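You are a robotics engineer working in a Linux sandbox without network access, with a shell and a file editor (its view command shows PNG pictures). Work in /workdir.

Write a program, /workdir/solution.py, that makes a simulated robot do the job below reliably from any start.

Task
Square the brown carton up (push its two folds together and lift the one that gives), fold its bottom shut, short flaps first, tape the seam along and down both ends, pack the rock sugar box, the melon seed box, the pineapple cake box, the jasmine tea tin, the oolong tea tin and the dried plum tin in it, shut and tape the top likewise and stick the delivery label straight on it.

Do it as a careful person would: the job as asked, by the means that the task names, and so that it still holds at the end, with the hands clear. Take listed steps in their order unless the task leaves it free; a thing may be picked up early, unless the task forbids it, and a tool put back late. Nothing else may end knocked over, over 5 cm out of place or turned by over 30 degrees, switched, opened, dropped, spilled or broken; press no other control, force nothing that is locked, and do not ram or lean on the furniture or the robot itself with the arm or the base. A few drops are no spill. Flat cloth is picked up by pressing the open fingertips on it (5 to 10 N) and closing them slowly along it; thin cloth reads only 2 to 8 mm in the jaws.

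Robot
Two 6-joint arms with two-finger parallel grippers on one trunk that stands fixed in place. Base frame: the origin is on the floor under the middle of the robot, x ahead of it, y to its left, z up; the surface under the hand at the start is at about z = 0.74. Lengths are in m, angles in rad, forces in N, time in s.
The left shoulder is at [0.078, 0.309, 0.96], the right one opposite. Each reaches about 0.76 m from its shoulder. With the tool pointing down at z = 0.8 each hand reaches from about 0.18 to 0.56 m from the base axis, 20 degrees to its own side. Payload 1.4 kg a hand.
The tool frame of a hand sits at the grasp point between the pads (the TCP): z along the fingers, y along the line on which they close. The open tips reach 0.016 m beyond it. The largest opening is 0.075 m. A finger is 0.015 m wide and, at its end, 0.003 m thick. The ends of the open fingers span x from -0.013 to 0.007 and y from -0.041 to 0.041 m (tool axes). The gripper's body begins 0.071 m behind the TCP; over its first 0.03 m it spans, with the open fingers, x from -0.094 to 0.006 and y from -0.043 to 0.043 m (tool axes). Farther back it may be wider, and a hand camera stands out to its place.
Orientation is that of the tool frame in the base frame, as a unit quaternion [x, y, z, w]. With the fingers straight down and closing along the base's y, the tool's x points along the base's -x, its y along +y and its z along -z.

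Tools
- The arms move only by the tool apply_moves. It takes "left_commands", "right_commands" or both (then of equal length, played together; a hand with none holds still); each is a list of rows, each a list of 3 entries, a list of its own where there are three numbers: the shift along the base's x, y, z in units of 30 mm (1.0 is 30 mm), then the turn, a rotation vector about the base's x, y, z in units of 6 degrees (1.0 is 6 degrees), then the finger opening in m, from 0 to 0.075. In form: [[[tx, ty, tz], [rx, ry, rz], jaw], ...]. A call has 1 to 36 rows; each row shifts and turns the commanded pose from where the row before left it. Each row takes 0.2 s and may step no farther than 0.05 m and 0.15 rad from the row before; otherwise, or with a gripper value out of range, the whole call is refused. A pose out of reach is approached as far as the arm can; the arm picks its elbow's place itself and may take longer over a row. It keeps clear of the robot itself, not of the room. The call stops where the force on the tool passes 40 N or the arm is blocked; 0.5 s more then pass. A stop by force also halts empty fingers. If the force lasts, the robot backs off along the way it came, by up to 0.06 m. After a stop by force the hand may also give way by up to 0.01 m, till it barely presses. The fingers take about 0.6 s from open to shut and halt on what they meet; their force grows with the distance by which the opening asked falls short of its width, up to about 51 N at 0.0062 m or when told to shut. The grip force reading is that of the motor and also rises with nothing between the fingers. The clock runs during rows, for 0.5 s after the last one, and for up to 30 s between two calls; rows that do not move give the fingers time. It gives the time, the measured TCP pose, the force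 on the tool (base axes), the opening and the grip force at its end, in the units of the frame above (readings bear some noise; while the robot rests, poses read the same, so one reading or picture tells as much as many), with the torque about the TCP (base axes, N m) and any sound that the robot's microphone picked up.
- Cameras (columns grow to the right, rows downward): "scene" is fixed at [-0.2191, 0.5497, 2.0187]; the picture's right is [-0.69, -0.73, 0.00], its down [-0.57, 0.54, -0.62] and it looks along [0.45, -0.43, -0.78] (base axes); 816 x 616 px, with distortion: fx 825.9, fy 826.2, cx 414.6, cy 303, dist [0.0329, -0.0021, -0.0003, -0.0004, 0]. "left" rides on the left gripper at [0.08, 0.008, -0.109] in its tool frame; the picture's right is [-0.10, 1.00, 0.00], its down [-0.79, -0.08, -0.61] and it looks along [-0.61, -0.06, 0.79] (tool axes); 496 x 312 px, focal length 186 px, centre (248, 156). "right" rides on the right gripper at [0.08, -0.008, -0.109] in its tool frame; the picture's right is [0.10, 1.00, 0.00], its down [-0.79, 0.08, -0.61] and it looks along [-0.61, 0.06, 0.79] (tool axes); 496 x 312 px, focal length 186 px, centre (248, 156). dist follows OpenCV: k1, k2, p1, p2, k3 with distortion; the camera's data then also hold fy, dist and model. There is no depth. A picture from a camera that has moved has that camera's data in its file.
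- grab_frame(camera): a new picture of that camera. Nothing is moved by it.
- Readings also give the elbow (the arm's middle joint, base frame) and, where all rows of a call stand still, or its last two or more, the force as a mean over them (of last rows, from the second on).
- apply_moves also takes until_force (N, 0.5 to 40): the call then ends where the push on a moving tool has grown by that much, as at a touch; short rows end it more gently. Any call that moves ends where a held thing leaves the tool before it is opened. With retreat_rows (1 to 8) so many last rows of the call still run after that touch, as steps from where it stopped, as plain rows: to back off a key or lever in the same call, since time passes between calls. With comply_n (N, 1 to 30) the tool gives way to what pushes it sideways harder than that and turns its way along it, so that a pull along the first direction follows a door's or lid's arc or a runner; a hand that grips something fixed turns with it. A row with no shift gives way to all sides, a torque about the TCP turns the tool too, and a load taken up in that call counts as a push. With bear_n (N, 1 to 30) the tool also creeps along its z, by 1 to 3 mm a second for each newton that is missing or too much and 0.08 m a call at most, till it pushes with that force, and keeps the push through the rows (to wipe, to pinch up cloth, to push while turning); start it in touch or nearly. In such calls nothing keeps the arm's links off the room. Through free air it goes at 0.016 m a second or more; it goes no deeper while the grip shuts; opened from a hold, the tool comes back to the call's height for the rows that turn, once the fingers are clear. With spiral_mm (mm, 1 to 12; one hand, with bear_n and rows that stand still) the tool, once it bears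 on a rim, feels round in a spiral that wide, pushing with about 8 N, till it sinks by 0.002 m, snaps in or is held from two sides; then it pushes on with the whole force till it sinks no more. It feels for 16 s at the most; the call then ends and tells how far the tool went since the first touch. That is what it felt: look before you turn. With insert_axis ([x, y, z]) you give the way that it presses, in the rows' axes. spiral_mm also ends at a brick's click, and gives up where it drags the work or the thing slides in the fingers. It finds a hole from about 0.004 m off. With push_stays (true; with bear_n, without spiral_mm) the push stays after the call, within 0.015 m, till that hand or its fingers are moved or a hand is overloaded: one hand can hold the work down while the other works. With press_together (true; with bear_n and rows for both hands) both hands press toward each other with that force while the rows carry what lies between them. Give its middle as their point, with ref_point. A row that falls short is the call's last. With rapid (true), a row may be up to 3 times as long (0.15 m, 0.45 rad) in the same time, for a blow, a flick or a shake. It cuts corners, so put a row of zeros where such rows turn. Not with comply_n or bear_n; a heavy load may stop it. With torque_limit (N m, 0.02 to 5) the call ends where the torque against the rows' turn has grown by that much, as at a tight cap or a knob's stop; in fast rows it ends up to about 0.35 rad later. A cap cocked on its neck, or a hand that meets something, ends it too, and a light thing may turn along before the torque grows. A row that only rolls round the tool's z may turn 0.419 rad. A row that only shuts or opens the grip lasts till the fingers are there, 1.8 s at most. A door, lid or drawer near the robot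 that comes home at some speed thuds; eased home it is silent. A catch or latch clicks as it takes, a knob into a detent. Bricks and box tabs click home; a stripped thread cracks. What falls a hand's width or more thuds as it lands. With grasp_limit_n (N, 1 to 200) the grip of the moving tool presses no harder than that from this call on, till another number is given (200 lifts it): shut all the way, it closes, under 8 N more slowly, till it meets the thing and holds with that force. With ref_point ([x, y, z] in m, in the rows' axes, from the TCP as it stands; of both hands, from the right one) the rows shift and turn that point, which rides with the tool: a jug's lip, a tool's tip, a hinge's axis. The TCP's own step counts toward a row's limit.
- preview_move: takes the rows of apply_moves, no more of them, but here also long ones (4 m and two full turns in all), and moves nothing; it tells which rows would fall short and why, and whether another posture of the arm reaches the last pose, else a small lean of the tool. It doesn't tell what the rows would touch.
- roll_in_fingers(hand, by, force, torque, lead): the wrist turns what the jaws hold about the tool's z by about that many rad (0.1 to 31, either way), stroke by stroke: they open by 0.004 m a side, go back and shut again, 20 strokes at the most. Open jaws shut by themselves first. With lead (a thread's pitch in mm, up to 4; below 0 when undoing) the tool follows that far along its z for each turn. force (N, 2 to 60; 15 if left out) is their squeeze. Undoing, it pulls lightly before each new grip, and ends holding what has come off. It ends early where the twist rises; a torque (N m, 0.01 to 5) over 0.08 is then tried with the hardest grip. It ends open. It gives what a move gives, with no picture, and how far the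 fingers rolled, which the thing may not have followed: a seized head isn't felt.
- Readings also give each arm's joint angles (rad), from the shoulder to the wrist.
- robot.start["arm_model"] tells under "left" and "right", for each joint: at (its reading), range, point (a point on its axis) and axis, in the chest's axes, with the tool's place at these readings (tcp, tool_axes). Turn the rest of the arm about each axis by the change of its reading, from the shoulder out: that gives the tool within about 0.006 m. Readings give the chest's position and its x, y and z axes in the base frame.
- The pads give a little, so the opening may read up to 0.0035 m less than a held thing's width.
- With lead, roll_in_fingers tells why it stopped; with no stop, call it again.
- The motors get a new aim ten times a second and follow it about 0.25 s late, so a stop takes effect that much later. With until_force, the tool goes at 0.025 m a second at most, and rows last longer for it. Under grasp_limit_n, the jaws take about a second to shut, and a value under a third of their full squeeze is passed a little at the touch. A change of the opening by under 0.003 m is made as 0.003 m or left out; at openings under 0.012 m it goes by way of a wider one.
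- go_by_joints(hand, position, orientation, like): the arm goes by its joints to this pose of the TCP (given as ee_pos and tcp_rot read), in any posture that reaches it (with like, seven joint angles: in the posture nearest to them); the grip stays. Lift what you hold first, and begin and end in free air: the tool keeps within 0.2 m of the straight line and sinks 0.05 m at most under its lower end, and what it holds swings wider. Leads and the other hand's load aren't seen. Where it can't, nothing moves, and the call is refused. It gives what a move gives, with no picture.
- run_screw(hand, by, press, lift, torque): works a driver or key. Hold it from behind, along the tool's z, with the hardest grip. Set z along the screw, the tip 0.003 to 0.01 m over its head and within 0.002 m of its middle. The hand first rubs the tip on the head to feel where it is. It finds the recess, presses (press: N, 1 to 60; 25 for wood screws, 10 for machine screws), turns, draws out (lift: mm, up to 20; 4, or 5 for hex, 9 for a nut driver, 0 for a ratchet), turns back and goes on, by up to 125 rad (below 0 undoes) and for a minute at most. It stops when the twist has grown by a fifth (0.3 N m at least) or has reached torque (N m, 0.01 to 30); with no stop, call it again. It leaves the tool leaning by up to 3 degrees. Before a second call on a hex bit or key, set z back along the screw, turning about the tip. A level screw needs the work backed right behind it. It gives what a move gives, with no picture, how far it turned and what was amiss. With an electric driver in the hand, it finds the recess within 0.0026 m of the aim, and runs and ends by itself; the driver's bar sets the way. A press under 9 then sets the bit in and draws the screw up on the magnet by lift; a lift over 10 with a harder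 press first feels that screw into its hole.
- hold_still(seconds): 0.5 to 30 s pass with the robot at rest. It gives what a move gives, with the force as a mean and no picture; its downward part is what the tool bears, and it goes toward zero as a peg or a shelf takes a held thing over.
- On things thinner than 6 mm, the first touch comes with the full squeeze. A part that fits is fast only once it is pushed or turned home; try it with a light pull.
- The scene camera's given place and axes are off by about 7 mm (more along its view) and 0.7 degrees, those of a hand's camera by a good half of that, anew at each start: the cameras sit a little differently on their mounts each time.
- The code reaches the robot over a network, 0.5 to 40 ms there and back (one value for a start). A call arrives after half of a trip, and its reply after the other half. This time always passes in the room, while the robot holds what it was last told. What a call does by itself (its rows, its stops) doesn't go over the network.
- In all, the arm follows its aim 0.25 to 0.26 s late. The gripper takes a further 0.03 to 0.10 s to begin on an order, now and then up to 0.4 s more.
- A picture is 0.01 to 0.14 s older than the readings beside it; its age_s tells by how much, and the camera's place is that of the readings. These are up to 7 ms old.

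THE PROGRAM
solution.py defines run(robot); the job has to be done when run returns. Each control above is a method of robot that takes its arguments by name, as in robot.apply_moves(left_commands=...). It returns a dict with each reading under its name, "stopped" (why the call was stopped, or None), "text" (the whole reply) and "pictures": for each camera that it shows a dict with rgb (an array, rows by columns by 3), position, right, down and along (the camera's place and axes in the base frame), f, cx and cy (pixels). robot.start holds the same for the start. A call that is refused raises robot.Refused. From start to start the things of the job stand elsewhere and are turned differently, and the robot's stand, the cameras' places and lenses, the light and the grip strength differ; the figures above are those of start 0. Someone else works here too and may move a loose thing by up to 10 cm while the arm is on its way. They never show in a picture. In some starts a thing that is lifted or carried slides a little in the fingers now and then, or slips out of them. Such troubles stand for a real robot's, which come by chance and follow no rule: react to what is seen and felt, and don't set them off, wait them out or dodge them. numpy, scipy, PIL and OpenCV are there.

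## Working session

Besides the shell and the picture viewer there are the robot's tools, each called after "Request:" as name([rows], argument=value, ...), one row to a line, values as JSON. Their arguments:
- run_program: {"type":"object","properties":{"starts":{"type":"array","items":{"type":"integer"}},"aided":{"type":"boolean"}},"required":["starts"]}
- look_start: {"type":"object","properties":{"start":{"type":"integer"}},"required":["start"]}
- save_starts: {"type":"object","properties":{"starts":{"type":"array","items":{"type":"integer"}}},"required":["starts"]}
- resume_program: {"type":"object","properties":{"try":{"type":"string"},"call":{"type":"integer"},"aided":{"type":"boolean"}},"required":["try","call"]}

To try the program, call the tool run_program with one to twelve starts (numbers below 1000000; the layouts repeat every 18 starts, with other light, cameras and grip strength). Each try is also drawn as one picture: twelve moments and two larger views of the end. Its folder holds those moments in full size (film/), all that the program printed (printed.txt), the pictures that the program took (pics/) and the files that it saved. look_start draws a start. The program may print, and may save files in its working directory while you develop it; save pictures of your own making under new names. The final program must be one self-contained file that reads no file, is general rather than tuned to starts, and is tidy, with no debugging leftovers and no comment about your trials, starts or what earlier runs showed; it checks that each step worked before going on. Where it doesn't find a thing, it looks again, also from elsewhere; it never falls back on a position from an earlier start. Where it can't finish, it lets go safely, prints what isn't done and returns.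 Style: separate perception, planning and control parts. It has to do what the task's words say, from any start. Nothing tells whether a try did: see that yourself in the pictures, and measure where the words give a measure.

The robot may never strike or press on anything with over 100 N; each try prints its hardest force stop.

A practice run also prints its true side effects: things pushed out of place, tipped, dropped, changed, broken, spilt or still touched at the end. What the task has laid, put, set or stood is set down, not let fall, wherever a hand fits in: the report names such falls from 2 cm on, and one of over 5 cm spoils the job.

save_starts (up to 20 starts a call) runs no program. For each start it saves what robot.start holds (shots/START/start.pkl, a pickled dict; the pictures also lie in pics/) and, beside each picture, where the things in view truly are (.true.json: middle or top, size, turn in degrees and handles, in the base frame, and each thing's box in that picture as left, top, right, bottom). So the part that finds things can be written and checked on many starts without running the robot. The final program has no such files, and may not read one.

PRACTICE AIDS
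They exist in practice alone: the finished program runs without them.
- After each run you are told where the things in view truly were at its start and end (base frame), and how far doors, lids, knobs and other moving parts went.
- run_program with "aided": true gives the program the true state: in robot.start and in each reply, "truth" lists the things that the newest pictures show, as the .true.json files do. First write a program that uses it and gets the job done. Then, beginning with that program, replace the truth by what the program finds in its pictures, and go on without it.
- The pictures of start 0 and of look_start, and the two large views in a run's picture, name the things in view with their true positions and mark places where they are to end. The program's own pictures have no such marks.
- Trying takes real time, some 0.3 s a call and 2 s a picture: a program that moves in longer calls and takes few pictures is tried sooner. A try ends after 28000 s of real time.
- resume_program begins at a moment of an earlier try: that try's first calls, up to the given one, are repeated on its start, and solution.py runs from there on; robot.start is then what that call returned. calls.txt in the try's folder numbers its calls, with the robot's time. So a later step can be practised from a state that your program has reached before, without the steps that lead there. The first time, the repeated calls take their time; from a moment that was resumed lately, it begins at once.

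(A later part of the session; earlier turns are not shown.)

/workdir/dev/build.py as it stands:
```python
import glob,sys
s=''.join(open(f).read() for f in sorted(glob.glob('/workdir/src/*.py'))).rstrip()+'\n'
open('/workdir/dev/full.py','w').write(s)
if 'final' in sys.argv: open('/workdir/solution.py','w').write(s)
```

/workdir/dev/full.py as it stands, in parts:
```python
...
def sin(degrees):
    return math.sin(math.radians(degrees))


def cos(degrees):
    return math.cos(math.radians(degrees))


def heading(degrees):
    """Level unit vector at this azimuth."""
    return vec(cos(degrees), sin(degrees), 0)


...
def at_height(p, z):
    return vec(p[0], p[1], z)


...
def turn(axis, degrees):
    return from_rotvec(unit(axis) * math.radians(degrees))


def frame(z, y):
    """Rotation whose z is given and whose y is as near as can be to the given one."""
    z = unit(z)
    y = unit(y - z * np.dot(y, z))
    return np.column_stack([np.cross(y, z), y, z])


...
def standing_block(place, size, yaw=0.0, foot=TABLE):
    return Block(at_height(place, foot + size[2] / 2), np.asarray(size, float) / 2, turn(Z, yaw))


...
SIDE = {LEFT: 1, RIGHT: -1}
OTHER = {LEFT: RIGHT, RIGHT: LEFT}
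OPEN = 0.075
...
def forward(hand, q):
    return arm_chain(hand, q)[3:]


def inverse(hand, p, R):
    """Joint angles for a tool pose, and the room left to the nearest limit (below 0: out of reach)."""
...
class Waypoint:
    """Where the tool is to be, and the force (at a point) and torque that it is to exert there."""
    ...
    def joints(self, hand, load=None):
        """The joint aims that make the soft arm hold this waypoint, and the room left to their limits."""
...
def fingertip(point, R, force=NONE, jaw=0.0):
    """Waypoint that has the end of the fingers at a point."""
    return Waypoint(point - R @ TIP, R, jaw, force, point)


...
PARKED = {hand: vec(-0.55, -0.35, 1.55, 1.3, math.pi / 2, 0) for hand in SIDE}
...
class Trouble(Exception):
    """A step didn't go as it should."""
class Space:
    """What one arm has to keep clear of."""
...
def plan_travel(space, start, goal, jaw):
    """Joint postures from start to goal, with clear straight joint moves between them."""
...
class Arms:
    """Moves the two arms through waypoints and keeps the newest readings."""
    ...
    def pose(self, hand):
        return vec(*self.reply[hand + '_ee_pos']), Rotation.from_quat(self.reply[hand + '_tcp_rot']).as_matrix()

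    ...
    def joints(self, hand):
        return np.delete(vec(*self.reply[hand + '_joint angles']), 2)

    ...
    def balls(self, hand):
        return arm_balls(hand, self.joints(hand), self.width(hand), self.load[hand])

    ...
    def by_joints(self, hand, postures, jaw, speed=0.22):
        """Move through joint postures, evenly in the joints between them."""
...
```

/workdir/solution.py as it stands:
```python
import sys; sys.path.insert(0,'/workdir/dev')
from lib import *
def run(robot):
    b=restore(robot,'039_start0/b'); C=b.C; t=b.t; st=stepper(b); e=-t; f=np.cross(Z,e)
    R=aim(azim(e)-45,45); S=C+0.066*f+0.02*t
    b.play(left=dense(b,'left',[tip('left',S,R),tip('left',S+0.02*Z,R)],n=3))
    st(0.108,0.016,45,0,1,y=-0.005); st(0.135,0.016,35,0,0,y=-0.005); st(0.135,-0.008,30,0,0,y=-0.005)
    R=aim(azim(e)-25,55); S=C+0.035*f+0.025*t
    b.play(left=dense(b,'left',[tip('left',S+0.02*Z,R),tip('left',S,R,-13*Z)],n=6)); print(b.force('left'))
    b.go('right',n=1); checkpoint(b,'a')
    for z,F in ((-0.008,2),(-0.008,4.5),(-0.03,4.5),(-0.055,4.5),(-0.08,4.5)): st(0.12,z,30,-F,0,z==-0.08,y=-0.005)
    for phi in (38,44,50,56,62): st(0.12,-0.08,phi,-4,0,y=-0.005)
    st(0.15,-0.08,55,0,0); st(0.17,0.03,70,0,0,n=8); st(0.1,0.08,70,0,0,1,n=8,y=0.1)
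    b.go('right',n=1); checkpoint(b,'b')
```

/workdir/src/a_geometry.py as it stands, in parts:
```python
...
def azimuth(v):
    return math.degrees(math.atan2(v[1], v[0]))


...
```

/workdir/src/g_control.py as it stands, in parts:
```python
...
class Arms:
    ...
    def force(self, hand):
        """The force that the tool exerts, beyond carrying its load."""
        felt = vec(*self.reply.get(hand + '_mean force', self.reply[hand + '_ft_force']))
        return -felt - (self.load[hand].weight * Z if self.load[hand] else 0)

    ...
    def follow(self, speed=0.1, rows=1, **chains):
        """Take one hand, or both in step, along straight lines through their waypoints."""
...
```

View /workdir/start0/pics/000_scene.png

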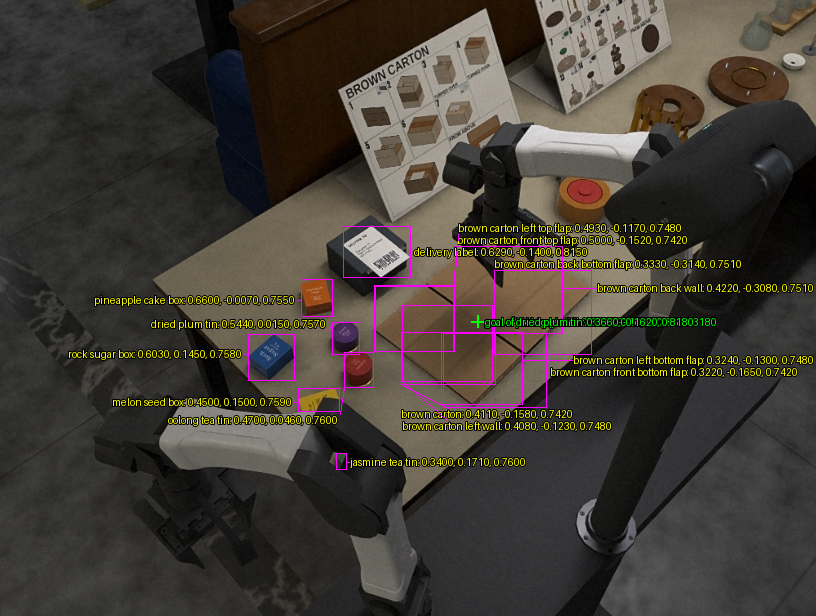

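```bash
cd /workdir; for r in 018 029 031 033 038 039 042 041; do echo "#### $r"; tail -n +4 runs/${r}_start0/solution.py; done
```

```text
#### 018
    b=restore(robot,'017_start0/b'); J=0
    c=b.truth['brown carton']; yaw=c['yaw']
    e=V(np.cos(rad(yaw)),np.sin(rad(yaw)),0); f=np.cross(Z,e); M=V(*c['centre']); M[2]=TABLE+0.078
    P=M-0.04*f; N={'left':e,'right':-e}
    RH={'left':lean(e,45,25),'right':lean(-e,45,25)}
    def both(P,gap,F,n):
        return b.play(**{h:dense(b,h,[tip(h,P-N[h]*(0.113+gap),RH[h],F*N[h],J)],n=n) for h in N})
    both(P+0.12*Z,0.03,0,4); both(P,0.02,0,6); both(P,0,4,6)
    for h in N: print(h,tipof(b,h)-P,b.force(h))
    for dz,dx in ((0.005,-0.04),(0.03,-0.04),(0.06,-0.03),(0.09,-0.015),(0.11,0),(0.13,0)):
        both(P+dz*Z+dx*f,0,4,4); b.go('left',n=2); cart(b); print(b.force('left'),b.force('right'),b.truth['brown carton inside'])
    b.grab('scene'); b.go('left',n=1); b.v=(P,N,RH); checkpoint(b,'b')
#### 029
    c=b.truth['brown carton']; e=hd(c['yaw']); f=np.cross(Z,e); M=V(*c['centre']); M[2]=0.917; return M,e,f
def run(robot):
    b=restore(robot,'027_start0/a'); h='left'
    M,e,f=cframe(b)
    b.play(right=b.jline('right',V(0.3,-0.42,1.0),aim(0,70),0.075))
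    for which in ('back','front'):
        M,e,f=cframe(b)
        H=M+(0.152*f if which=='back' else 0); ax=e if which=='back' else -e
        R=aim(azim(e),25); G=H-0.085*e+0.052*Z
        b.play(left=b.jline(h,G-0.06*e+0.07*Z,R,0.04)); b.go(h,G-0.05*e+0.02*Z); b.go(h,G); b.go(h,jaw=0,n=4); b.show(h); b.grab('left')
        if which=='back':
            Q=rot(Z,rad(-75-azim(e))); C=M+0.076*f; C2=V(0.44,-0.12,0.917)
            G=C2+Q@(G-C); H=C2+Q@(H-C); R=Q@R; ax=Q@ax
            b.go(h,G+0.004*Z,R,step=0.01); b.go(h,G,n=2); print(state(b))
        for be,tau in ((0,0),(10,0.3),(20,0.45),(35,0.4),(50,0.3),(65,0.28),(75,0.25)):
            Q=rot(ax,rad(be))
            b.play(left=dense(b,h,[(*press(h,H+Q@(G-H),Q@R,-6*Z,H,tau*ax),0)],n=4))
            print(be,b.force(h),b.r['left_ft_torque'],b.r['left_width'],state(b))
        b.grab('scene'); b.grab('left')
        b.robot.hold_still(seconds=4)
        Q=rot(ax,rad(45)); b.go(h,H+Q@(G-H),Q@R,n=4); b.go(h,jaw=0.025,n=3)
        b.go(h,b.cmd[h][0]-0.06*e+0.01*Z,step=0.015); print(state(b))
    b.grab('scene'); b.go(h,n=1); checkpoint(b,'a')
#### 031
    b=restore(robot,'030_start0/a'); h='left'
    M,e,f=cframe(b)
    H=M; ax=-e
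    R=aim(azim(e),18); G=H-0.085*e+0.052*Z
    b.play(left=b.jline(h,G-0.06*e+0.05*Z,R,0.04)); b.go(h,G-0.05*e+0.02*Z); b.go(h,G); b.go(h,jaw=0,n=4)
    Q=rot(Z,rad(-65-azim(e))); C=M+0.076*f; C2=V(0.44,-0.13,0.917)
    G=C2+Q@(G-C); H=C2+Q@(H-C); R=Q@R; ax=Q@ax
    b.go(h,G+0.002*Z,R,step=0.01); b.go(h,G,n=2); print(state(b))
    for be,tau in ((0,0),(10,0.3),(20,0.45),(35,0.4),(50,0.3),(65,0.28),(75,0.25)):
        Q=rot(ax,rad(be))
        b.play(left=dense(b,h,[(*press(h,H+Q@(G-H),Q@R,-6*Z,H,tau*ax),0)],n=4))
    print(be,b.force(h),b.r['left_ft_torque'],b.r['left_width'],state(b))
    b.robot.hold_still(seconds=4)
    Q=rot(ax,rad(45)); b.go(h,H+Q@(G-H),Q@R,n=6); b.go(h,jaw=0.025,n=3)
    b.go(h,b.cmd[h][0]-0.06*e+0.01*Z,step=0.015); print(state(b))
    b.go(h,b.cmd[h][0]+0.07*Z); b.go(h,n=1); checkpoint(b,'a')
    M,e,f=cframe(b); S=M+0.076*f-0.02*e; R=aim(azim(e),42)
    b.play(left=b.jline(h,*tip(h,S+0.08*Z,R,jaw=0.075)))
    for z,F,j in ((0.045,0,.075),(0.035,3,.065),(0.02,8,.05),(0,12,.04),(0,14,.04)):
        b.play(left=dense(b,h,[tip(h,S+z*Z,R,-F*Z,jaw=j)],n=4)); print(b.force(h),state(b))
    b.grab('scene'); b.grab('left'); b.go(h,n=1); checkpoint(b,'b')
#### 033
    b=restore(robot,'031_start0/a'); h='right'
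    c=V(0.433,-0.603,0.769); u=hd(5); v=np.cross(Z,u); G=c-0.046*u-0.017*v; G[2]=0.757
    a=5; u=hd(18); v=np.cross(Z,u)
    R=frame(-Z*np.cos(rad(a))+u*np.sin(rad(a)),-v)
    b.play(right=b.jline(h,G+0.09*Z-0.02*u,R,0.06)); b.go(h,G+0.04*Z); b.go(h,G+0.01*Z); b.go(h,G-0.02*Z,until_force=4); b.show(h); b.go(h,b.pose(h)[0],R,n=2); b.go(h,jaw=0,n=4); b.show(h); b.grab('right'); b.grab('scene'); g=b.truth.get('red tape gun'); print(g)
    u=hd(g['yaw']); v=np.cross(Z,u); G,R=b.pose(h)
    Gm=np.column_stack([u,v,Z]); b.Rg=Gm.T@R; b.pg=Gm.T@(G-V(*g['centre']))-ROLLER; print(b.pg)
    b.play(right=dense(b,h,[(*press(h,G+z*Z,R,4.3*Z,G+0.07*u),0) for z in (0.01,0.05)],n=4)); b.show(h); b.grab('right')
    M,e,f=cframe(b); t=-e; C=M+0.076*f+0.004*Z
    r=C-(0.112+0.011+0.04)*t-0.045*Z
    b.play(right=b.jline(h,*gun_key(b,r-0.06*t+0.05*Z,t,100))); b.play(right=dense(b,h,[gun_key(b,r,t,100)])); b.go(h,n=2)
    b.grab('right'); print(roller(b)-r,b.force(h),b.r['right_ft_torque'],b.truth.get('red tape gun'))
    S=M+0.076*f-0.0*e; R=aim(azim(e),45); h='left'
    b.play(left=b.jline(h,*tip(h,S+0.08*Z,aim(azim(e),38),jaw=0.075)))
    for z,F,j in ((0.045,0,.075),(0.035,3,.065),(0.02,8,.05),(0,10,.05)):
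        b.play(left=dense(b,h,[tip(h,S+z*Z,R,-F*Z,jaw=j)],n=4))
    print(b.force(h),state(b))
    b.grab('scene'); b.grab('left'); b.go('right',n=1); b.C=C; b.t=t; print(b.truth.get('red tape gun')); checkpoint(b,'a')
#### 038
    b=restore(robot,'030_start0/a'); h='left'
    M,e,f=cframe(b)
    H=M; ax=-e
    R=aim(azim(e),22); G=H-0.085*e+0.052*Z
    b.play(left=b.jline(h,G-0.06*e+0.05*Z,R,0.04)); b.go(h,G-0.05*e+0.02*Z); b.go(h,G); b.go(h,jaw=0,n=4)
    Q=rot(Z,rad(-45-azim(e))); C=M+0.076*f; C2=V(0.42,-0.17,0.917)
    G=C2+Q@(G-C); H=C2+Q@(H-C); R=Q@R; ax=Q@ax
    b.go(h,G+0.002*Z,R,step=0.01,turn=0.05); b.go(h,G,n=2)
    b.play(left=dense(b,h,[(*press(h,H+rot(ax,rad(be))@(G-H),rot(ax,rad(be))@R,-6*Z,H,tau*ax),0) for be,tau in ((0,0),(10,0.3),(20,0.45),(35,0.4),(50,0.3),(65,0.28),(75,0.25))],n=4))
    b.robot.hold_still(seconds=4)
    Q=rot(ax,rad(45)); b.go(h,H+Q@(G-H),Q@R,n=6); b.go(h,jaw=0.025,n=3)
    b.go(h,b.cmd[h][0]-0.06*e+0.01*Z,step=0.015); print(state(b))
    b.go(h,b.cmd[h][0]+0.07*Z)
    h='right'
    c=V(0.433,-0.603,0.769); u=hd(5); v=np.cross(Z,u); G=c-0.046*u-0.017*v; G[2]=0.757
    a=12; u=hd(16); v=np.cross(Z,u)
    R=frame(-Z*np.cos(rad(a))+u*np.sin(rad(a)),-v)
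    b.play(right=b.jline(h,G+0.09*Z-0.02*u,R,0.06)); b.go(h,G+0.04*Z); b.go(h,G+0.01*Z); b.go(h,G-0.02*Z,until_force=4); b.go(h,b.pose(h)[0],R,n=2); b.go(h,jaw=0,n=4); b.grab('scene'); g=b.truth.get('red tape gun')
    u=hd(g['yaw']); v=np.cross(Z,u); G,R=b.pose(h)
    Gm=np.column_stack([u,v,Z]); b.Rg=Gm.T@R; b.pg=Gm.T@(G-V(*g['centre']))-ROLLER; print(b.pg)
    b.play(right=dense(b,h,[(*press(h,G+z*Z,R,4.3*Z,G+0.07*u),0) for z in (0.01,0.05)],n=4))
    M,e,f=cframe(b); t=-e; C=M+0.076*f; C[2]=0.919
    r=C-0.15*t-0.045*Z
    b.play(right=b.jline(h,*gun_key(b,r-0.08*f+0.1*Z,t,100))); b.play(right=dense(b,h,[gun_key(b,r,t,100)])); b.go(h,n=2)
    S=M+0.076*f+0.045*t; R=aim(azim(e),52); h='left'
    b.play(left=b.jline(h,*tip(h,S+0.08*Z,aim(azim(e),42),jaw=0.075)))
    b.play(left=dense(b,h,[tip(h,S+z*Z,R,-F*(Z-0.12*e),jaw=j) for z,F,j in ((0.045,0,.075),(0.035,3,.065),(0.02,8,.05),(0,11,.05))],n=4))
    print(b.force(h),state(b))
    b.grab('scene'); b.go('right',n=1); b.C=C; b.t=t; g=b.truth.get('red tape gun'); print(g,V(*g['centre'])-(roller(b)-gun_R(t,100)@ROLLER)); checkpoint(b,'a')
    h='right'; print(np.linalg.norm(b.cmd['left'][0]-b.pose('left')[0])); C=C+0.008*Z
    def st(x,z,phi,Ft,Fz,pic=0,n=4):
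        b.play(right=dense(b,h,[gun_key(b,C+x*t+z*Z,t,phi,Ft*t-Fz*Z)],n=n))
        r=roller(b)-C; F=b.force(h)+4.3*Z
        print(f'{x:.3f} {z:.3f} {phi}: r {r@t:.3f} {r[2]:.3f} F {F@t:.1f} {F[2]:.1f}',state(b,'FBF BBF'))
        if pic: b.grab('scene'); b.grab('left')
    st(-0.135,-0.05,100,0,0); st(-0.1245,-0.05,100,2.5,0)
    st(-0.1245,0,100,2,0,n=6); st(-0.124,0.022,95,0,0); st(-0.095,0.02,90,0,0)
    st(-0.095,0.011,85,0,6); st(-0.05,0.011,80,1,8,1)
    b.go(h,n=1); checkpoint(b,'b')
    b.go('left',*b.pose('left'),n=4); b.go('left',b.cmd['left'][0]+0.05*Z+0.03*t); print(state(b))
    R=aim(azim(e)-45,45); S=C+0.066*f+0.02*t
    b.play(left=dense(b,'left',[tip('left',S+0.04*Z,R),tip('left',S,R,-8*Z)],n=8))
    st(0.03,0.011,70,1,6); st(0.10,0.011,55,1,6,1); b.go(h,n=1); checkpoint(b,'c')
#### 039
    b=restore(robot,'038_start0/a'); C=b.C; t=b.t; st=stepper(b); e=-t; f=np.cross(Z,e); print(C)
    st(-0.135,-0.05,100,0,0); st(-0.128,-0.05,100,4,0); st(-0.128,-0.025,100,4,0); st(-0.128,0,100,4,0,1)
    st(-0.128,0.028,95,0,0); st(-0.10,0.025,90,0,0); st(-0.10,0.013,85,0,6)
    st(-0.075,0.013,80,1,7); st(-0.05,0.013,80,1,7,1)
    b.go('left',*b.pose('left'),n=4); b.go('left',b.cmd['left'][0]+0.05*Z+0.03*t)
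    R=aim(azim(e)-45,45); S=C+0.066*f+0.02*t
    b.play(left=dense(b,'left',[tip('left',S+0.04*Z,R),tip('left',S,R,-7*Z)],n=8))
    checkpoint(b,'a')
    for x in (-0.025,0,0.025,0.05,0.075): st(x,0.013,75,1,7)
    st(0.1,0.013,60,1,7,1); b.go('right',n=1); checkpoint(b,'b')
#### 042
    b=restore(robot,'039_start0/b'); C=b.C; t=b.t; st=stepper(b); e=-t; f=np.cross(Z,e)
    R=aim(azim(e)-45,45); S=C+0.066*f+0.02*t
    b.play(left=dense(b,'left',[tip('left',S,R),tip('left',S+0.02*Z,R)],n=3))
    st(0.108,0.016,45,0,1,y=-0.005); st(0.135,0.016,35,0,0,y=-0.005); st(0.135,-0.008,30,0,0,y=-0.005)
    R=aim(azim(e)-25,55); S=C+0.035*f+0.025*t
    b.play(left=dense(b,'left',[tip('left',S+0.02*Z,R),tip('left',S,R,-13*Z)],n=6)); print(b.force('left'))
    b.go('right',n=1); checkpoint(b,'a')
    for z,F in ((-0.008,2),(-0.008,4.5),(-0.03,4.5),(-0.055,4.5),(-0.08,4.5)): st(0.12,z,30,-F,0,z==-0.08,y=-0.005)
    for phi in (38,44,50,56,62): st(0.12,-0.08,phi,-4,0,y=-0.005)
    st(0.15,-0.08,55,0,0); st(0.17,0.03,70,0,0,n=8); st(0.1,0.08,70,0,0,1,n=8,y=0.1)
    b.go('right',n=1); checkpoint(b,'b')
#### 041
    b=restore(robot,'040_start0/b'); C=b.C; t=b.t; e=-t; f=np.cross(Z,e); h='right'
    b.go('left',*b.pose('left'),n=4); b.go('left',b.cmd['left'][0]+0.07*Z+0.04*f)
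    b.play(right=b.jline(h,*gun_key(b,C-0.2*f-0.1*t+0.05*Z,t,70)))
    u=hd(16); G=np.column_stack([u,np.cross(Z,u),Z]); c=V(0.43,-0.593,0.769); p=c+G@(b.pg+ROLLER); R=G@b.Rg
    b.play(right=b.jline(h,*press(h,p+0.06*Z,R,4.3*Z,p+0.07*u),0)); b.play(right=dense(b,h,[(*press(h,p+z*Z,R,F*Z,p+0.07*u),0) for z,F in ((0.003,4.3),(0,0))],n=5)); b.go(h,jaw=0.05,n=3); b.go(h,p+0.08*Z)
    b.play(right=b.jline(h,V(0.3,-0.42,1.0),aim(0,70),0.075))
    M,e,f=cframe(b); C=M+0.076*f
    b.jgo('left',*view_pose(C-0.112*e-0.03*Z,azim(e),15,0.16,off=30),0.075); b.grab('left')
    b.jgo('left',V(0.3,0.25,1.0),aim(-20,60))
    for az in range(80,20,-5):
        P=view_pose(C+0.112*e-0.03*Z,az,25,0.17,off=30)
        if marg(h,*P)>0.05: break
    b.jgo(h,*P); b.grab(h); b.play(right=b.jline(h,V(0.3,-0.42,1.0),aim(0,70),0.075)); b.grab('scene')
    b.go('right',n=1); checkpoint(b,'a')
```

```bash
cd /workdir; cat dev/lay.py; python3 dev/lay.py; cat dev/mont.py; python3 - <<'E'
import json
for t in json.load(open('/workdir/shots/0/pics/000_scene.true.json')) if __import__('os').path.exists('/workdir/shots/0/pics/000_scene.true.json') else []: print(t)
E
ls shots/0 shots/0/pics
```

```text
from lib import *
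import json,glob
import cv2
ims=[]
for s in range(18):
    T={}
    for f in glob.glob(f'/workdir/shots/{s}/pics/*.true.json'):
        for t in json.load(open(f))['things']: T[t['name']]=t
    pic=loadpic(f'/workdir/shots/{s}/pics/000_scene')
    res=0.004; im=ortho(pic,V(0.5,-0.15,TABLE),-Y,-X,300,200,res)[:,:,::-1].copy()
    im=(255*(im/255.)**0.7).astype(np.uint8)
    def px(p): return (int(150-(p[1]+0.15)/res),int(100-(p[0]-0.5)/res))
    for k,t in T.items():
        if 'size' in t and 'centre' in t:
            e=hd(t['yaw']); f=np.cross(Z,e); c=V(*t['centre']); a,b=t['size'][0]/2,t['size'][1]/2
            if k=='brown carton': c=c+0.075*e; a,b=0.185,0.125
            cv2.polylines(im,[np.array([px(c+i*a*e+j*b*f) for i,j in ((1,1),(1,-1),(-1,-1),(-1,1))])],True,(0,255,255),1)
    for x in (0.2,0.4,0.6,0.8): cv2.line(im,px((x,0.45)),px((x,0.42)),(0,0,255))
    for y in (0.3,0,-0.3,-0.6): cv2.line(im,px((0.1,y)),px((0.13,y)),(0,0,255))
    c=T.get('brown carton',{'centre':[0,0],'yaw':0}); cv2.putText(im,f"{s} {c['centre'][0]:.2f},{c['centre'][1]:.2f} {c['yaw']:.0f}",(2,12),0,0.45,(255,255,255),1); ims.append(im)
cv2.imwrite('/workdir/v/a.png',np.vstack([np.hstack(ims[i:i+6]) for i in (0,6,12)]))
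import sys,cv2,numpy as np,glob
def mont(files,out,cols=3,scale=1.0,crop=None,gain=1.0):
    ims=[]
    for f in files:
        im=cv2.imread(f)
        if ('left' in f.split('/')[-1] or 'right' in f.split('/')[-1]) and im.shape[0]==312: im=im[::-1,::-1]
        elif crop: im=im[crop[1]:crop[3],crop[0]:crop[2]]
        im=cv2.resize(im,None,fx=scale,fy=scale,interpolation=cv2.INTER_CUBIC if scale>1 else cv2.INTER_AREA)
        im=(255*(im/255.)**(1/gain)).astype(np.uint8).copy()
        cv2.putText(im,f.split('/')[-1][:-4],(3,14),0,0.5,(0,255,255),1); ims.append(im)
    H=max(i.shape[0] for i in ims); W=max(i.shape[1] for i in ims); cols=min(cols,len(ims))
    M=np.zeros((H*((len(ims)+cols-1)//cols),W*cols,3),np.uint8)
    for k,i in enumerate(ims): M[k//cols*H:k//cols*H+i.shape[0],k%cols*W:k%cols*W+i.shape[1]]=i
    cv2.imwrite(out,M)
if __name__=='__main__':
    import argparse
    a=argparse.ArgumentParser(); a.add_argument('files',nargs='+'); a.add_argument('-c',type=int,default=3); a.add_argument('-s',type=float,default=1); a.add_argument('-g',type=float,default=1.3); a.add_argument('-k',default=None); a.add_argument('-o',default='/workdir/v/a.png')
    a=a.parse_args(); mont(a.files,a.o,a.c,a.s,[int(x) for x in a.k.split(',')] if a.k else None,a.g)
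time_s
things
shots/0:
pics
start.pkl

shots/0/pics:
000_left.json
000_left.png
000_left.true.json
000_right.json
000_right.png
000_right.true.json
000_scene.json
000_scene.png
000_scene.true.json
```

View /workdir/v/a.png

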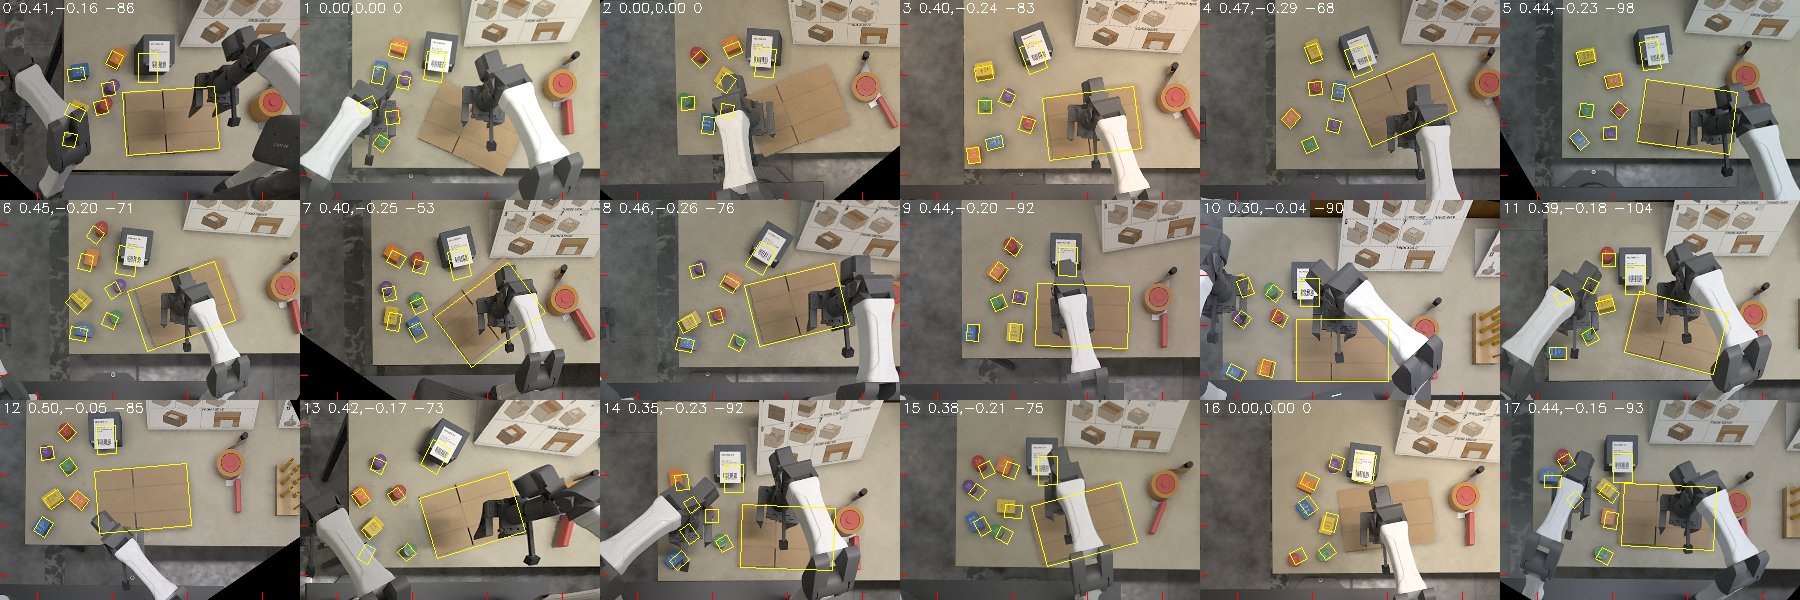

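```bash
cd /workdir; python3 - <<'E'
import json,pickle
for t in json.load(open('/workdir/shots/0/pics/000_scene.true.json'))['things']: print(t)
s=pickle.load(open('shots/0/start.pkl','rb')); print(s.keys()); print({k:(v if k!='rgb' else v.shape) for k,v in s['pictures']['left'].items()})
E
sed -n 1,6p runs/041_start0/calls.txt; ls runs/041_start0 runs/041_start0/pics | head -40
```

```text
{'name': 'brown carton', 'centre': [0.411, -0.158, 0.742], 'size': [0.22, 0.101, 0.004], 'yaw': -86.0, 'tilt': 0, 'foot_top_z': [0.74, 0.743], 'box': [401, 332, 495, 384]}
{'name': 'rock sugar box', 'centre': [0.603, 0.145, 0.758], 'size': [0.048, 0.066, 0.036], 'yaw': 8.0, 'tilt': 0, 'foot_top_z': [0.74, 0.776], 'box': [248, 334, 294, 380]}
{'name': 'brown carton inside', 'top': [0.366, -0.162, 0.818], 'size': [0.208, 0.138], 'yaw': -86.0}
{'name': 'melon seed box', 'centre': [0.45, 0.15, 0.759], 'size': [0.05, 0.068, 0.038], 'yaw': 157.0, 'tilt': 0, 'foot_top_z': [0.74, 0.778], 'box': [298, 388, 339, 411]}
{'name': 'pineapple cake box', 'centre': [0.66, -0.007, 0.755], 'size': [0.05, 0.062, 0.03], 'yaw': -118.0, 'tilt': 0, 'foot_top_z': [0.74, 0.77], 'box': [301, 279, 332, 316]}
{'name': 'jasmine tea tin', 'centre': [0.34, 0.171, 0.76], 'size': [0.052, 0.052, 0.04], 'yaw': -101.0, 'tilt': 0, 'foot_top_z': [0.74, 0.78], 'box': [336, 453, 346, 469]}
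{'name': 'oolong tea tin', 'centre': [0.47, 0.046, 0.76], 'size': [0.052, 0.052, 0.04], 'yaw': 104.0, 'tilt': 0, 'foot_top_z': [0.74, 0.78], 'box': [344, 352, 373, 387]}
{'name': 'dried plum tin', 'centre': [0.544, 0.015, 0.757], 'size': [0.05, 0.05, 0.034], 'yaw': -81.0, 'tilt': 0, 'foot_top_z': [0.74, 0.774], 'box': [332, 322, 359, 354]}
{'name': 'delivery label', 'centre': [0.629, -0.14, 0.815], 'size': [0.076, 0.114, 0.0], 'yaw': -90.0, 'tilt': 0, 'foot_top_z': [0.814, 0.816], 'box': [343, 226, 410, 277]}
{'name': 'brown carton front bottom flap', 'centre': [0.322, -0.165, 0.742], 'handles': [[0.29, -0.132, 0.742]], 'moves': 'turns', 'axis': [-0.07, 1.0, 0.0], 'pivot': [0.36, -0.162, 0.742], 'now': 0.0, 'shut_open': [90.0, 0.0], 'box': [443, 333, 546, 407]}
{'name': 'brown carton left bottom flap', 'centre': [0.324, -0.13, 0.748], 'handles': [[0.296, -0.156, 0.749]], 'moves': 'turns', 'axis': [0.07, -1.0, 0.03], 'pivot': [0.362, -0.127, 0.748], 'now': 0.0, 'shut_open': [90.0, 0.0], 'box': [441, 332, 522, 404]}
{'name': 'brown carton back bottom flap', 'centre': [0.333, -0.314, 0.751], 'handles': [[0.306, -0.352, 0.751]], 'moves': 'turns', 'axis': [0.07, -1.0, 0.0], 'pivot': [0.371, -0.312, 0.751], 'now': 0.0, 'shut_open': [90.0, 0.0], 'box': [494, 270, 591, 354]}
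{'name': 'brown carton left wall', 'centre': [0.408, -0.123, 0.748], 'moves': 'turns', 'axis': [-1.0, -0.07, 0.0], 'pivot': [0.414, -0.198, 0.749], 'now': 2.0, 'shut_open': [90.0, 0.0], 'box': [402, 305, 492, 381]}
{'name': 'brown carton back wall', 'centre': [0.422, -0.308, 0.751], 'moves': 'turns', 'axis': [-1.0, -0.07, 0.0], 'pivot': [0.43, -0.418, 0.749], 'now': 178.0, 'shut_open': [90.0, 0.0], 'box': [453, 246, 562, 333]}
{'name': 'brown carton front top flap', 'centre': [0.5, -0.152, 0.742], 'handles': [[0.529, -0.15, 0.742]], 'moves': 'turns', 'axis': [0.07, -1.0, 0.0], 'pivot': [0.461, -0.155, 0.742], 'now': 0.0, 'shut_open': [90.0, 0.0], 'box': [374, 285, 453, 351]}
{'name': 'brown carton left top flap', 'centre': [0.493, -0.117, 0.748], 'handles': [[0.523, -0.115, 0.748]], 'moves': 'turns', 'axis': [-0.07, 1.0, -0.03], 'pivot': [0.455, -0.12, 0.748], 'now': 0.0, 'shut_open': [90.0, 0.0], 'box': [375, 286, 454, 351]}
dict_keys(['stopped', 'text', 'clock', 'left_ee_pos', 'left_tcp_rot', 'left_ft_force', 'left_ft_torque', 'left_width', 'left_gripper_force', 'left_joint angles', 'left_elbow', 'right_ee_pos', 'right_tcp_rot', 'right_ft_force', 'right_ft_torque', 'right_width', 'right_gripper_force', 'right_joint angles', 'right_elbow', 'chest position', 'chest axes', 'pictures', 'arm_model'])
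{'position': array([0.1987, 0.4443, 1.0637]), 'right': array([0.0958, 0.9953, 0.0096]), 'down': array([ 0.7904, -0.082 ,  0.6071]), 'along': array([ 0.605 , -0.0506, -0.7946]), 'f': 186.4, 'cx': 248.0, 'cy': 156.0, 'age_s': 0.022, 'rgb': (312, 496, 3)}
1 3.8 s apply_moves
2 5.1 s apply_moves
3 7.2 s apply_moves
4 8.1 s apply_moves
5 9.2 s apply_moves
6 10.8 s apply_moves
runs/041_start0:
a.pkl
calls.txt
film
film.png
pics
printed.txt
solution.py

runs/041_start0/pics:
385_left.json
385_left.png
389_right.json
389_right.png
391_scene.json
391_scene.png
```

```bash
cd /workdir; cat runs/027_start0/printed.txt | head -5; cat > dev/h.py <<'E'
"""experiment harness on top of full.py"""
import sys,pickle
sys.path.insert(0,'/workdir/dev')
from full import *
import full
np.set_printoptions(precision=3,suppress=True,linewidth=170)
class Rec:
    def __init__(s,robot,n=0,truth=None):
        s._r=robot; s.n=n; s.start=robot.start; s.Refused=robot.Refused; s.T=truth or {}; s._note(robot.start)
    def _note(s,r):
        for t in r.get('truth',[]): s.T[t['name']]=t
    def __getattr__(s,k):
        f=getattr(s._r,k)
        def g(**a):
            s.n+=1; r=f(**a); s._note(r); return r
        return g
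def state(a,names='FBF BBF LBF RBF LW'):
    t=a.robot.T; s=''
    for k,v in t.items():
        if k.startswith('brown carton ') and 'now' in v:
            n=''.join(w[0] for w in k.split()[2:]).upper()
            if n in names.split(): s+=f" {n}={v['now']:.0f}"
    c=t['brown carton']; return f"{c['centre']} yaw {c['yaw']} tilt {c['tilt']}{s}"
def save(a,name,**v):
    d=dict(n=a.robot.n,T=a.robot.T,command=a.command,load=a.load,v=v)
    pickle.dump(d,open(name+'.pkl','wb')); print('CHECKPOINT',name,'call',a.robot.n)
def load(robot,path):
    d=pickle.load(open('/workdir/runs/'+path+'.pkl','rb')); a=Arms(Rec(robot,d['n'],d['T'])); a.command=d['command']; a.load=d['load']
    return a,type('V',(),d['v'])
def travel(a,hand,w,blocks=()):
    q0=inverse(hand,*a.pose(hand))[0]; q1,room=inverse(hand,w.p,w.R)
    if room<0: raise Trouble(f'unreachable {q1}')
    sp=Space(hand,blocks,a.balls(OTHER[hand]),a.load[hand])
    a.by_joints(hand,plan_travel(sp,q0,q1,w.jaw),w.jaw)
def park(a,hand,blocks=(),jaw=OPEN): travel(a,hand,Waypoint(*forward(hand,PARKED[hand]),jaw),blocks)
def grab(a,c): return a.robot.grab_frame(camera=c)['pictures'][c]
def things(a):
    return [standing_block(t['centre'],t['size'],t['yaw']) for k,t in a.robot.T.items() if k.endswith((' box',' tin'))]
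E
cat > /tmp/k.py <<'E'
import sys; sys.path.insert(0,'/workdir/dev')
from h import *
# squeeze feasibility: carton centre, yaw
def squeeze_R(hand,e,lean,fwd,roll):
    n=SIDE[hand]*e; f=np.cross(Z,e)
    z=n*sin(lean)+cos(lean)*(-Z*cos(fwd)+f*sin(fwd))
    return frame(z,np.cross(Z,z))@turn(Z,roll)
for c,yaw in (((0.436,-0.147),-27),((0.436,-0.147),-45),((0.43,-0.147),-70),((0.43,-0.147),-90),((0.5,-0.1),-85),((0.38,-0.25),-70)):
    e=heading(yaw); f=np.cross(Z,e)
    for hand in SIDE:
        out=[]
        for z,df in ((0.90,0),(0.83,-0.06),(0.91,-0.06),(0.83,0.06)):
            ok=[]
            for fwd in range(-20,91,10):
                R=squeeze_R(hand,e,15 if z==0.9 else 45,fwd,0); w=fingertip(at_height(c,z)+df*f-SIDE[hand]*0.113*e,R,4*SIDE[hand]*e)
                if w.joints(hand)[1]>0.05: ok.append(fwd)
            out.append((ok[0],ok[-1]) if ok else None)
        print(c,yaw,hand,out)
E
python3 dev/build.py; python3 /tmp/k.py
```

```text
10 [0.29, -0.073, 0.866] -72.0 90 RBF=126 0 RBF=74
30 [0.29, -0.074, 0.866] -71.0 90 RBF=127 0 RBF=75
6 [0.291, -0.085, 0.866] -70.0 90 RBF=140 0 RBF=83
CHECKPOINT a call 208 t 342.5
0 [1.11 0.04 0.3 ] [-0.52 -0.06 -0.2 ] [0.292, -0.085, 0.866] -69.0 90 FBF=1 LBF=94 BBF=4 LW=88 RBF=83
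(0.436, -0.147) -27 left [(-20, 20), (-20, 60), (-20, 60), (-20, 70)]
(0.436, -0.147) -27 right [(30, 70), None, None, None]
(0.436, -0.147) -45 left [(-20, 60), (-20, 80), (-20, 80), (-20, 80)]
(0.436, -0.147) -45 right [(20, 90), None, None, None]
(0.43, -0.147) -70 left [(-20, 90), (-20, 70), (-20, 80), (-20, 80)]
(0.43, -0.147) -70 right [(0, 80), (20, 70), (20, 70), (20, 70)]
(0.43, -0.147) -90 left [(0, 90), (-20, 70), (-20, 80), (-20, 80)]
(0.43, -0.147) -90 right [(0, 80), (0, 70), (0, 80), (-10, 80)]
(0.5, -0.1) -85 left [(10, 90), (-20, 70), (-20, 80), (-10, 80)]
(0.5, -0.1) -85 right [(0, 80), (-10, 80), (0, 80), (10, 90)]
(0.38, -0.25) -70 left [(10, 80), (-20, 80), (-20, 90), (-20, 80)]
(0.38, -0.25) -70 right [(10, 80), None, None, (30, 70)]
```

```bash
cd /workdir; cat > solution.py <<'E'
import sys; sys.path.insert(0,'/workdir/dev')
from h import *
def squeeze_R(hand,e,lean,fwd,roll=0):
    n=SIDE[hand]*e; f=np.cross(Z,e)
    z=n*sin(lean)+cos(lean)*(-Z*cos(fwd)+f*sin(fwd))
    return frame(z,np.cross(Z,z))@turn(Z,roll)
def cf(a):
    c=a.robot.T['brown carton']; e=heading(c['yaw']); f=np.cross(Z,e); return at_height(vec(*c['centre'])+0.076*f,TABLE),e,f
def run(robot):
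    a=Arms(Rec(robot,330)); grab(a,'scene'); C,e,f=cf(a); print(state(a))
    box=standing_block(C,(0.227,0.156,0.18),azimuth(e))
    def both(P,e,gap,F,lean,fwd,up=0): return {h:fingertip(P-SIDE[h]*e*(0.1165+gap),squeeze_R(h,e,lean,fwd),F*SIDE[h]*e+up*Z) for h in SIDE}
    def go(*ws,speed=0.08): a.follow(speed,2,**{h:[w[h] for w in ws] for h in SIDE})
    P=C+0.16*Z; K=lambda P,e,g,F:{'left':both(P,e,g,F,35,0)['left'],'right':both(P,e,g,F,15,45)['right']}
    for h in SIDE: travel(a,h,K(P+0.04*Z,e,0.02,0)[h],[box]+things(a))
    go(K(P,e,0.015,0),K(P,e,0,4))
    C2=vec(0.43,-0.15,TABLE); y0=azimuth(e)
    go(*[K(P+(C2-C)*t+0.002*Z,heading(y0+(-85-y0)*t),0,4) for t in np.linspace(0,1,8)]); print(state(a))
    e=heading(-85); P=C2+0.16*Z; go(K(P,e,0,4),K(P,e,0.02,0)); C,e,f=cf(a); print(state(a)); 
    G=C-0.056*f+0.092*Z
    go(both(G+0.05*Z,e,0.03,0,50,45),both(G,e,0.015,0,50,45)); save(a,'a')
    go(both(G,e,0,4,50,45))
    def show(t): print(t,state(a,''),a.robot.T['brown carton front wall']['centre'] if 0 else '',*[(a.force(h).round(1),((a.tip(h)-C)@np.array([e,f,Z]).T*1e3).round()) for h in SIDE])
    show('grip')
    for df,z in ((-0.056,0.11),(-0.05,0.135),(-0.05,0.16),(-0.06,0.18),(-0.08,0.19),(-0.104,0.175)):
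        go(both(C+df*f+z*Z,e,0,4,50,45,0.4)); show(z)
    grab(a,'scene')
    E=C-0.076*f
    for el in (100,85,70,55,42,33):
        go(both(E+0.159*(cos(el)*f+sin(el)*Z),e,0,4,50,45,-0.5)); show(el)
    P=E+0.159*(cos(33)*f+sin(33)*Z)
    go(both(P,e,0.02,0,50,45),both(P+0.12*Z-0.05*f,e,0.06,0,50,45)); grab(a,'scene'); show('end'); save(a,'b')
E
```

```text
(no output)
```

Request:
resume_program(try="041_start0", call=330, aided=true)

```text
start 0: the program ran to its end; ended at 566 s after 23 calls; force stops 0; side effects: none; picture: runs/043_start0/film.png
truly, at the start (base frame, m): brown carton middle [0.411, -0.158, 0.742], turned -86.0 degrees; rock sugar box middle [0.603, 0.145, 0.758], turned 8.0 degrees; brown carton inside top [0.366, -0.162, 0.818], turned -86.0 degrees; melon seed box middle [0.45, 0.15, 0.759], turned 157.0 degrees; pineapple cake box middle [0.66, -0.007, 0.755], turned -118.0 degrees; jasmine tea tin middle [0.34, 0.171, 0.76], turned -101.0 degrees; oolong tea tin middle [0.47, 0.046, 0.76], turned 104.0 degrees; dried plum tin middle [0.544, 0.015, 0.757], turned -81.0 degrees; delivery label middle [0.629, -0.14, 0.815], turned -90.0 degrees; brown carton front bottom flap middle [0.322, -0.165, 0.742], turned to 0.0 degrees (shut 90.0, open 0.0); brown carton left bottom flap middle [0.324, -0.13, 0.748], turned to 0.0 degrees (shut 90.0, open 0.0); brown carton back bottom flap middle [0.333, -0.314, 0.751], turned to 0.0 degrees (shut 90.0, open 0.0); brown carton left wall middle [0.408, -0.123, 0.748], turned to 2.0 degrees (shut 90.0, open 0.0); brown carton back wall middle [0.422, -0.308, 0.751], turned to 178.0 degrees (shut 90.0, open 0.0); brown carton front top flap middle [0.5, -0.152, 0.742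], turned to 0.0 degrees (shut 90.0, open 0.0); brown carton left top flap middle [0.493, -0.117, 0.748], turned to 0.0 degrees (shut 90.0, open 0.0)
truly, at the end (base frame, m): brown carton middle [0.441, -0.097, 0.866], turned -97.0 degrees; rock sugar box middle [0.603, 0.145, 0.758], turned 8.0 degrees; brown carton inside top [0.517, -0.107, 0.911], turned -97.0 degrees; melon seed box middle [0.449, 0.151, 0.759], turned 155.0 degrees; pineapple cake box middle [0.66, -0.007, 0.755], turned -118.0 degrees; jasmine tea tin middle [0.34, 0.171, 0.76], turned -101.0 degrees; oolong tea tin middle [0.482, 0.103, 0.76], turned 111.0 degrees; dried plum tin middle [0.58, 0.035, 0.757], turned -88.0 degrees; delivery label middle [0.655, -0.136, 0.816], turned -82.0 degrees; brown carton right wall middle [0.503, -0.219, 0.866], turned to 89.3 degrees (shut 90.0, open 0.0); brown carton left bottom flap middle [0.526, -0.035, 0.911], turned to 93.4 degrees (shut 90.0, open 0.0); brown carton left wall middle [0.531, 0.003, 0.866], turned to 89.3 degrees (shut 90.0, open 0.0); brown carton right bottom flap middle [0.508, -0.181, 0.913], turned to 89.8 degrees (shut 90.0, open 0.0); brown carton front bottom flap middle [0.479, -0.102, 0.917], turned to 90.1 degrees (shut 90.0, open 0.0); brown carton right top flap middle [0.503, -0.219, 0.782], turned to -0.0 degrees (shut 90.0, open 0.0); brown carton left top flap middle [0.531, 0.003, 0.782], turned to 0.2 degrees (shut 90.0, open 0.0)
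truly, parts that move: brown carton front bottom flap turns from 90 (shut) to 0 (open) degrees: 0 at the start, 0 to 90.2 on the way, 90.1 at the end; brown carton left bottom flap turns from 90 (shut) to 0 (open) degrees: 0 at the start, 0 to 93.8 on the way, 93.4 at the end; brown carton back bottom flap turns from 90 (shut) to 0 (open) degrees: 0 at the start, 0 to 90.3 on the way, 90.1 at the end; brown carton left wall turns from 90 (shut) to 0 (open) degrees: 2 at the start, 2 to 89.3 on the way, 89.3 at the end; brown carton back wall turns from 90 (shut) to 0 (open) degrees: 178 at the start, 90.7 to 178 on the way, 90.7 at the end; brown carton front top flap turns from 90 (shut) to 0 (open) degrees: 0 at the start, -1.6 to 1.1 on the way, -1.3 at the end; brown carton left top flap turns from 90 (shut) to 0 (open) degrees: 0 at the start, 0 to 0.2 on the way, 0.2 at the end; brown carton back top flap turns from 90 (shut) to 0 (open) degrees: 0.8 at the start, -0.6 to 1.7 on the way, 1.1 at the end
[0.401, -0.215, 0.866] yaw -27.0 tilt 90 FBF=90 LBF=94 LW=89 BBF=90 RBF=90
[0.348, -0.157, 0.867] yaw -82.0 tilt 90 FBF=90 LBF=94 LW=89 BBF=90 RBF=90
[0.348, -0.157, 0.866] yaw -82.0 tilt 90 FBF=90 LBF=94 LW=89 BBF=90 RBF=90
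CHECKPOINT a call 337
grip [0.348, -0.155, 0.866] yaw -83.0 tilt 90  (array([ 1. , -3.4, -0.7]), array([-112.,  -56.,  102.])) (array([-1.1,  3.6,  0.7]), array([114., -58.,  95.]))
0.11 [0.347, -0.154, 0.866] yaw -83.0 tilt 90  (array([ 0.1, -2.9,  0.2]), array([-113.,  -57.,  115.])) (array([-0.2,  3.5,  0.4]), array([113., -58., 110.]))
0.135 [0.347, -0.155, 0.866] yaw -83.0 tilt 90  (array([ 0.9, -3.4,  1.4]), array([-112.,  -51.,  138.])) (array([-1.4,  3.1,  0.8]), array([114., -52., 134.]))
0.16 [0.347, -0.155, 0.866] yaw -82.0 tilt 90  (array([-0.9, -2.5,  2.2]), array([-113.,  -50.,  165.])) (array([ 0.5,  3.4, -0.4]), array([113., -53., 160.]))
0.18 [0.344, -0.151, 0.866] yaw -83.0 tilt 90  (array([-0.2,  0.1,  0.2]), array([-105.,  -60.,  197.])) (array([-1. ,  1.8, -0. ]), array([108., -65., 181.]))
0.19 [0.343, -0.149, 0.866] yaw -84.0 tilt 90  (array([-0.9, -0.2, -0.7]), array([-98., -81., 213.])) (array([-0.1, -0.2, -0.6]), array([105., -86., 192.]))
0.175 [0.343, -0.149, 0.866] yaw -84.0 tilt 90  (array([-0.6,  0.7, -0.2]), array([ -99., -105.,  198.])) (array([-0.8,  0.4,  0.6]), array([ 106., -109.,  178.]))
100 [0.343, -0.149, 0.866] yaw -84.0 tilt 90  (array([ 0.3,  0.7, -0.1]), array([-102., -108.,  175.])) (array([-0.3, -0. , -0. ]), array([ 105., -111.,  161.]))
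85 [0.353, -0.147, 0.866] yaw -84.0 tilt 90  (array([ 0.5, -0.6, -0. ]), array([-103.,  -69.,  174.])) (array([ 0.4,  0.9, -0.7]), array([103., -73., 160.]))
70 [0.394, -0.14, 0.866] yaw -83.0 tilt 90  (array([ 1.5, -1.2,  0.3]), array([-102.,  -29.,  163.])) (array([1.1, 0.3, 0.3]), array([102., -32., 150.]))
55 [0.417, -0.133, 0.875] yaw -84.0 tilt 93  (array([ 2.8, -0.5,  0.1]), array([-100.,   -1.,  145.])) (array([ 5.2, -0.5, -1.4]), array([ 98., -10., 126.]))
42 [0.439, -0.125, 0.871] yaw -86.0 tilt 92  (array([ 2.1, -1.6, -0.5]), array([-101.,   22.,  112.])) (array([ 5.6,  0.1, -1.6]), array([93.,  9., 98.]))
33 [0.441, -0.126, 0.866] yaw -87.0 tilt 90  (array([ 16.4, -10.2,  -8.7]), array([-96.,  24., 102.])) (array([ 8.1,  4. , -3.2]), array([95., 15., 80.]))
end [0.441, -0.097, 0.866] yaw -97.0 tilt 90  (array([-0.7, -0.3,  0.8]), array([-175.,    9.,  206.])) (array([-0. , -0. ,  0.6]), array([176.,   6., 202.]))
CHECKPOINT b call 353
```

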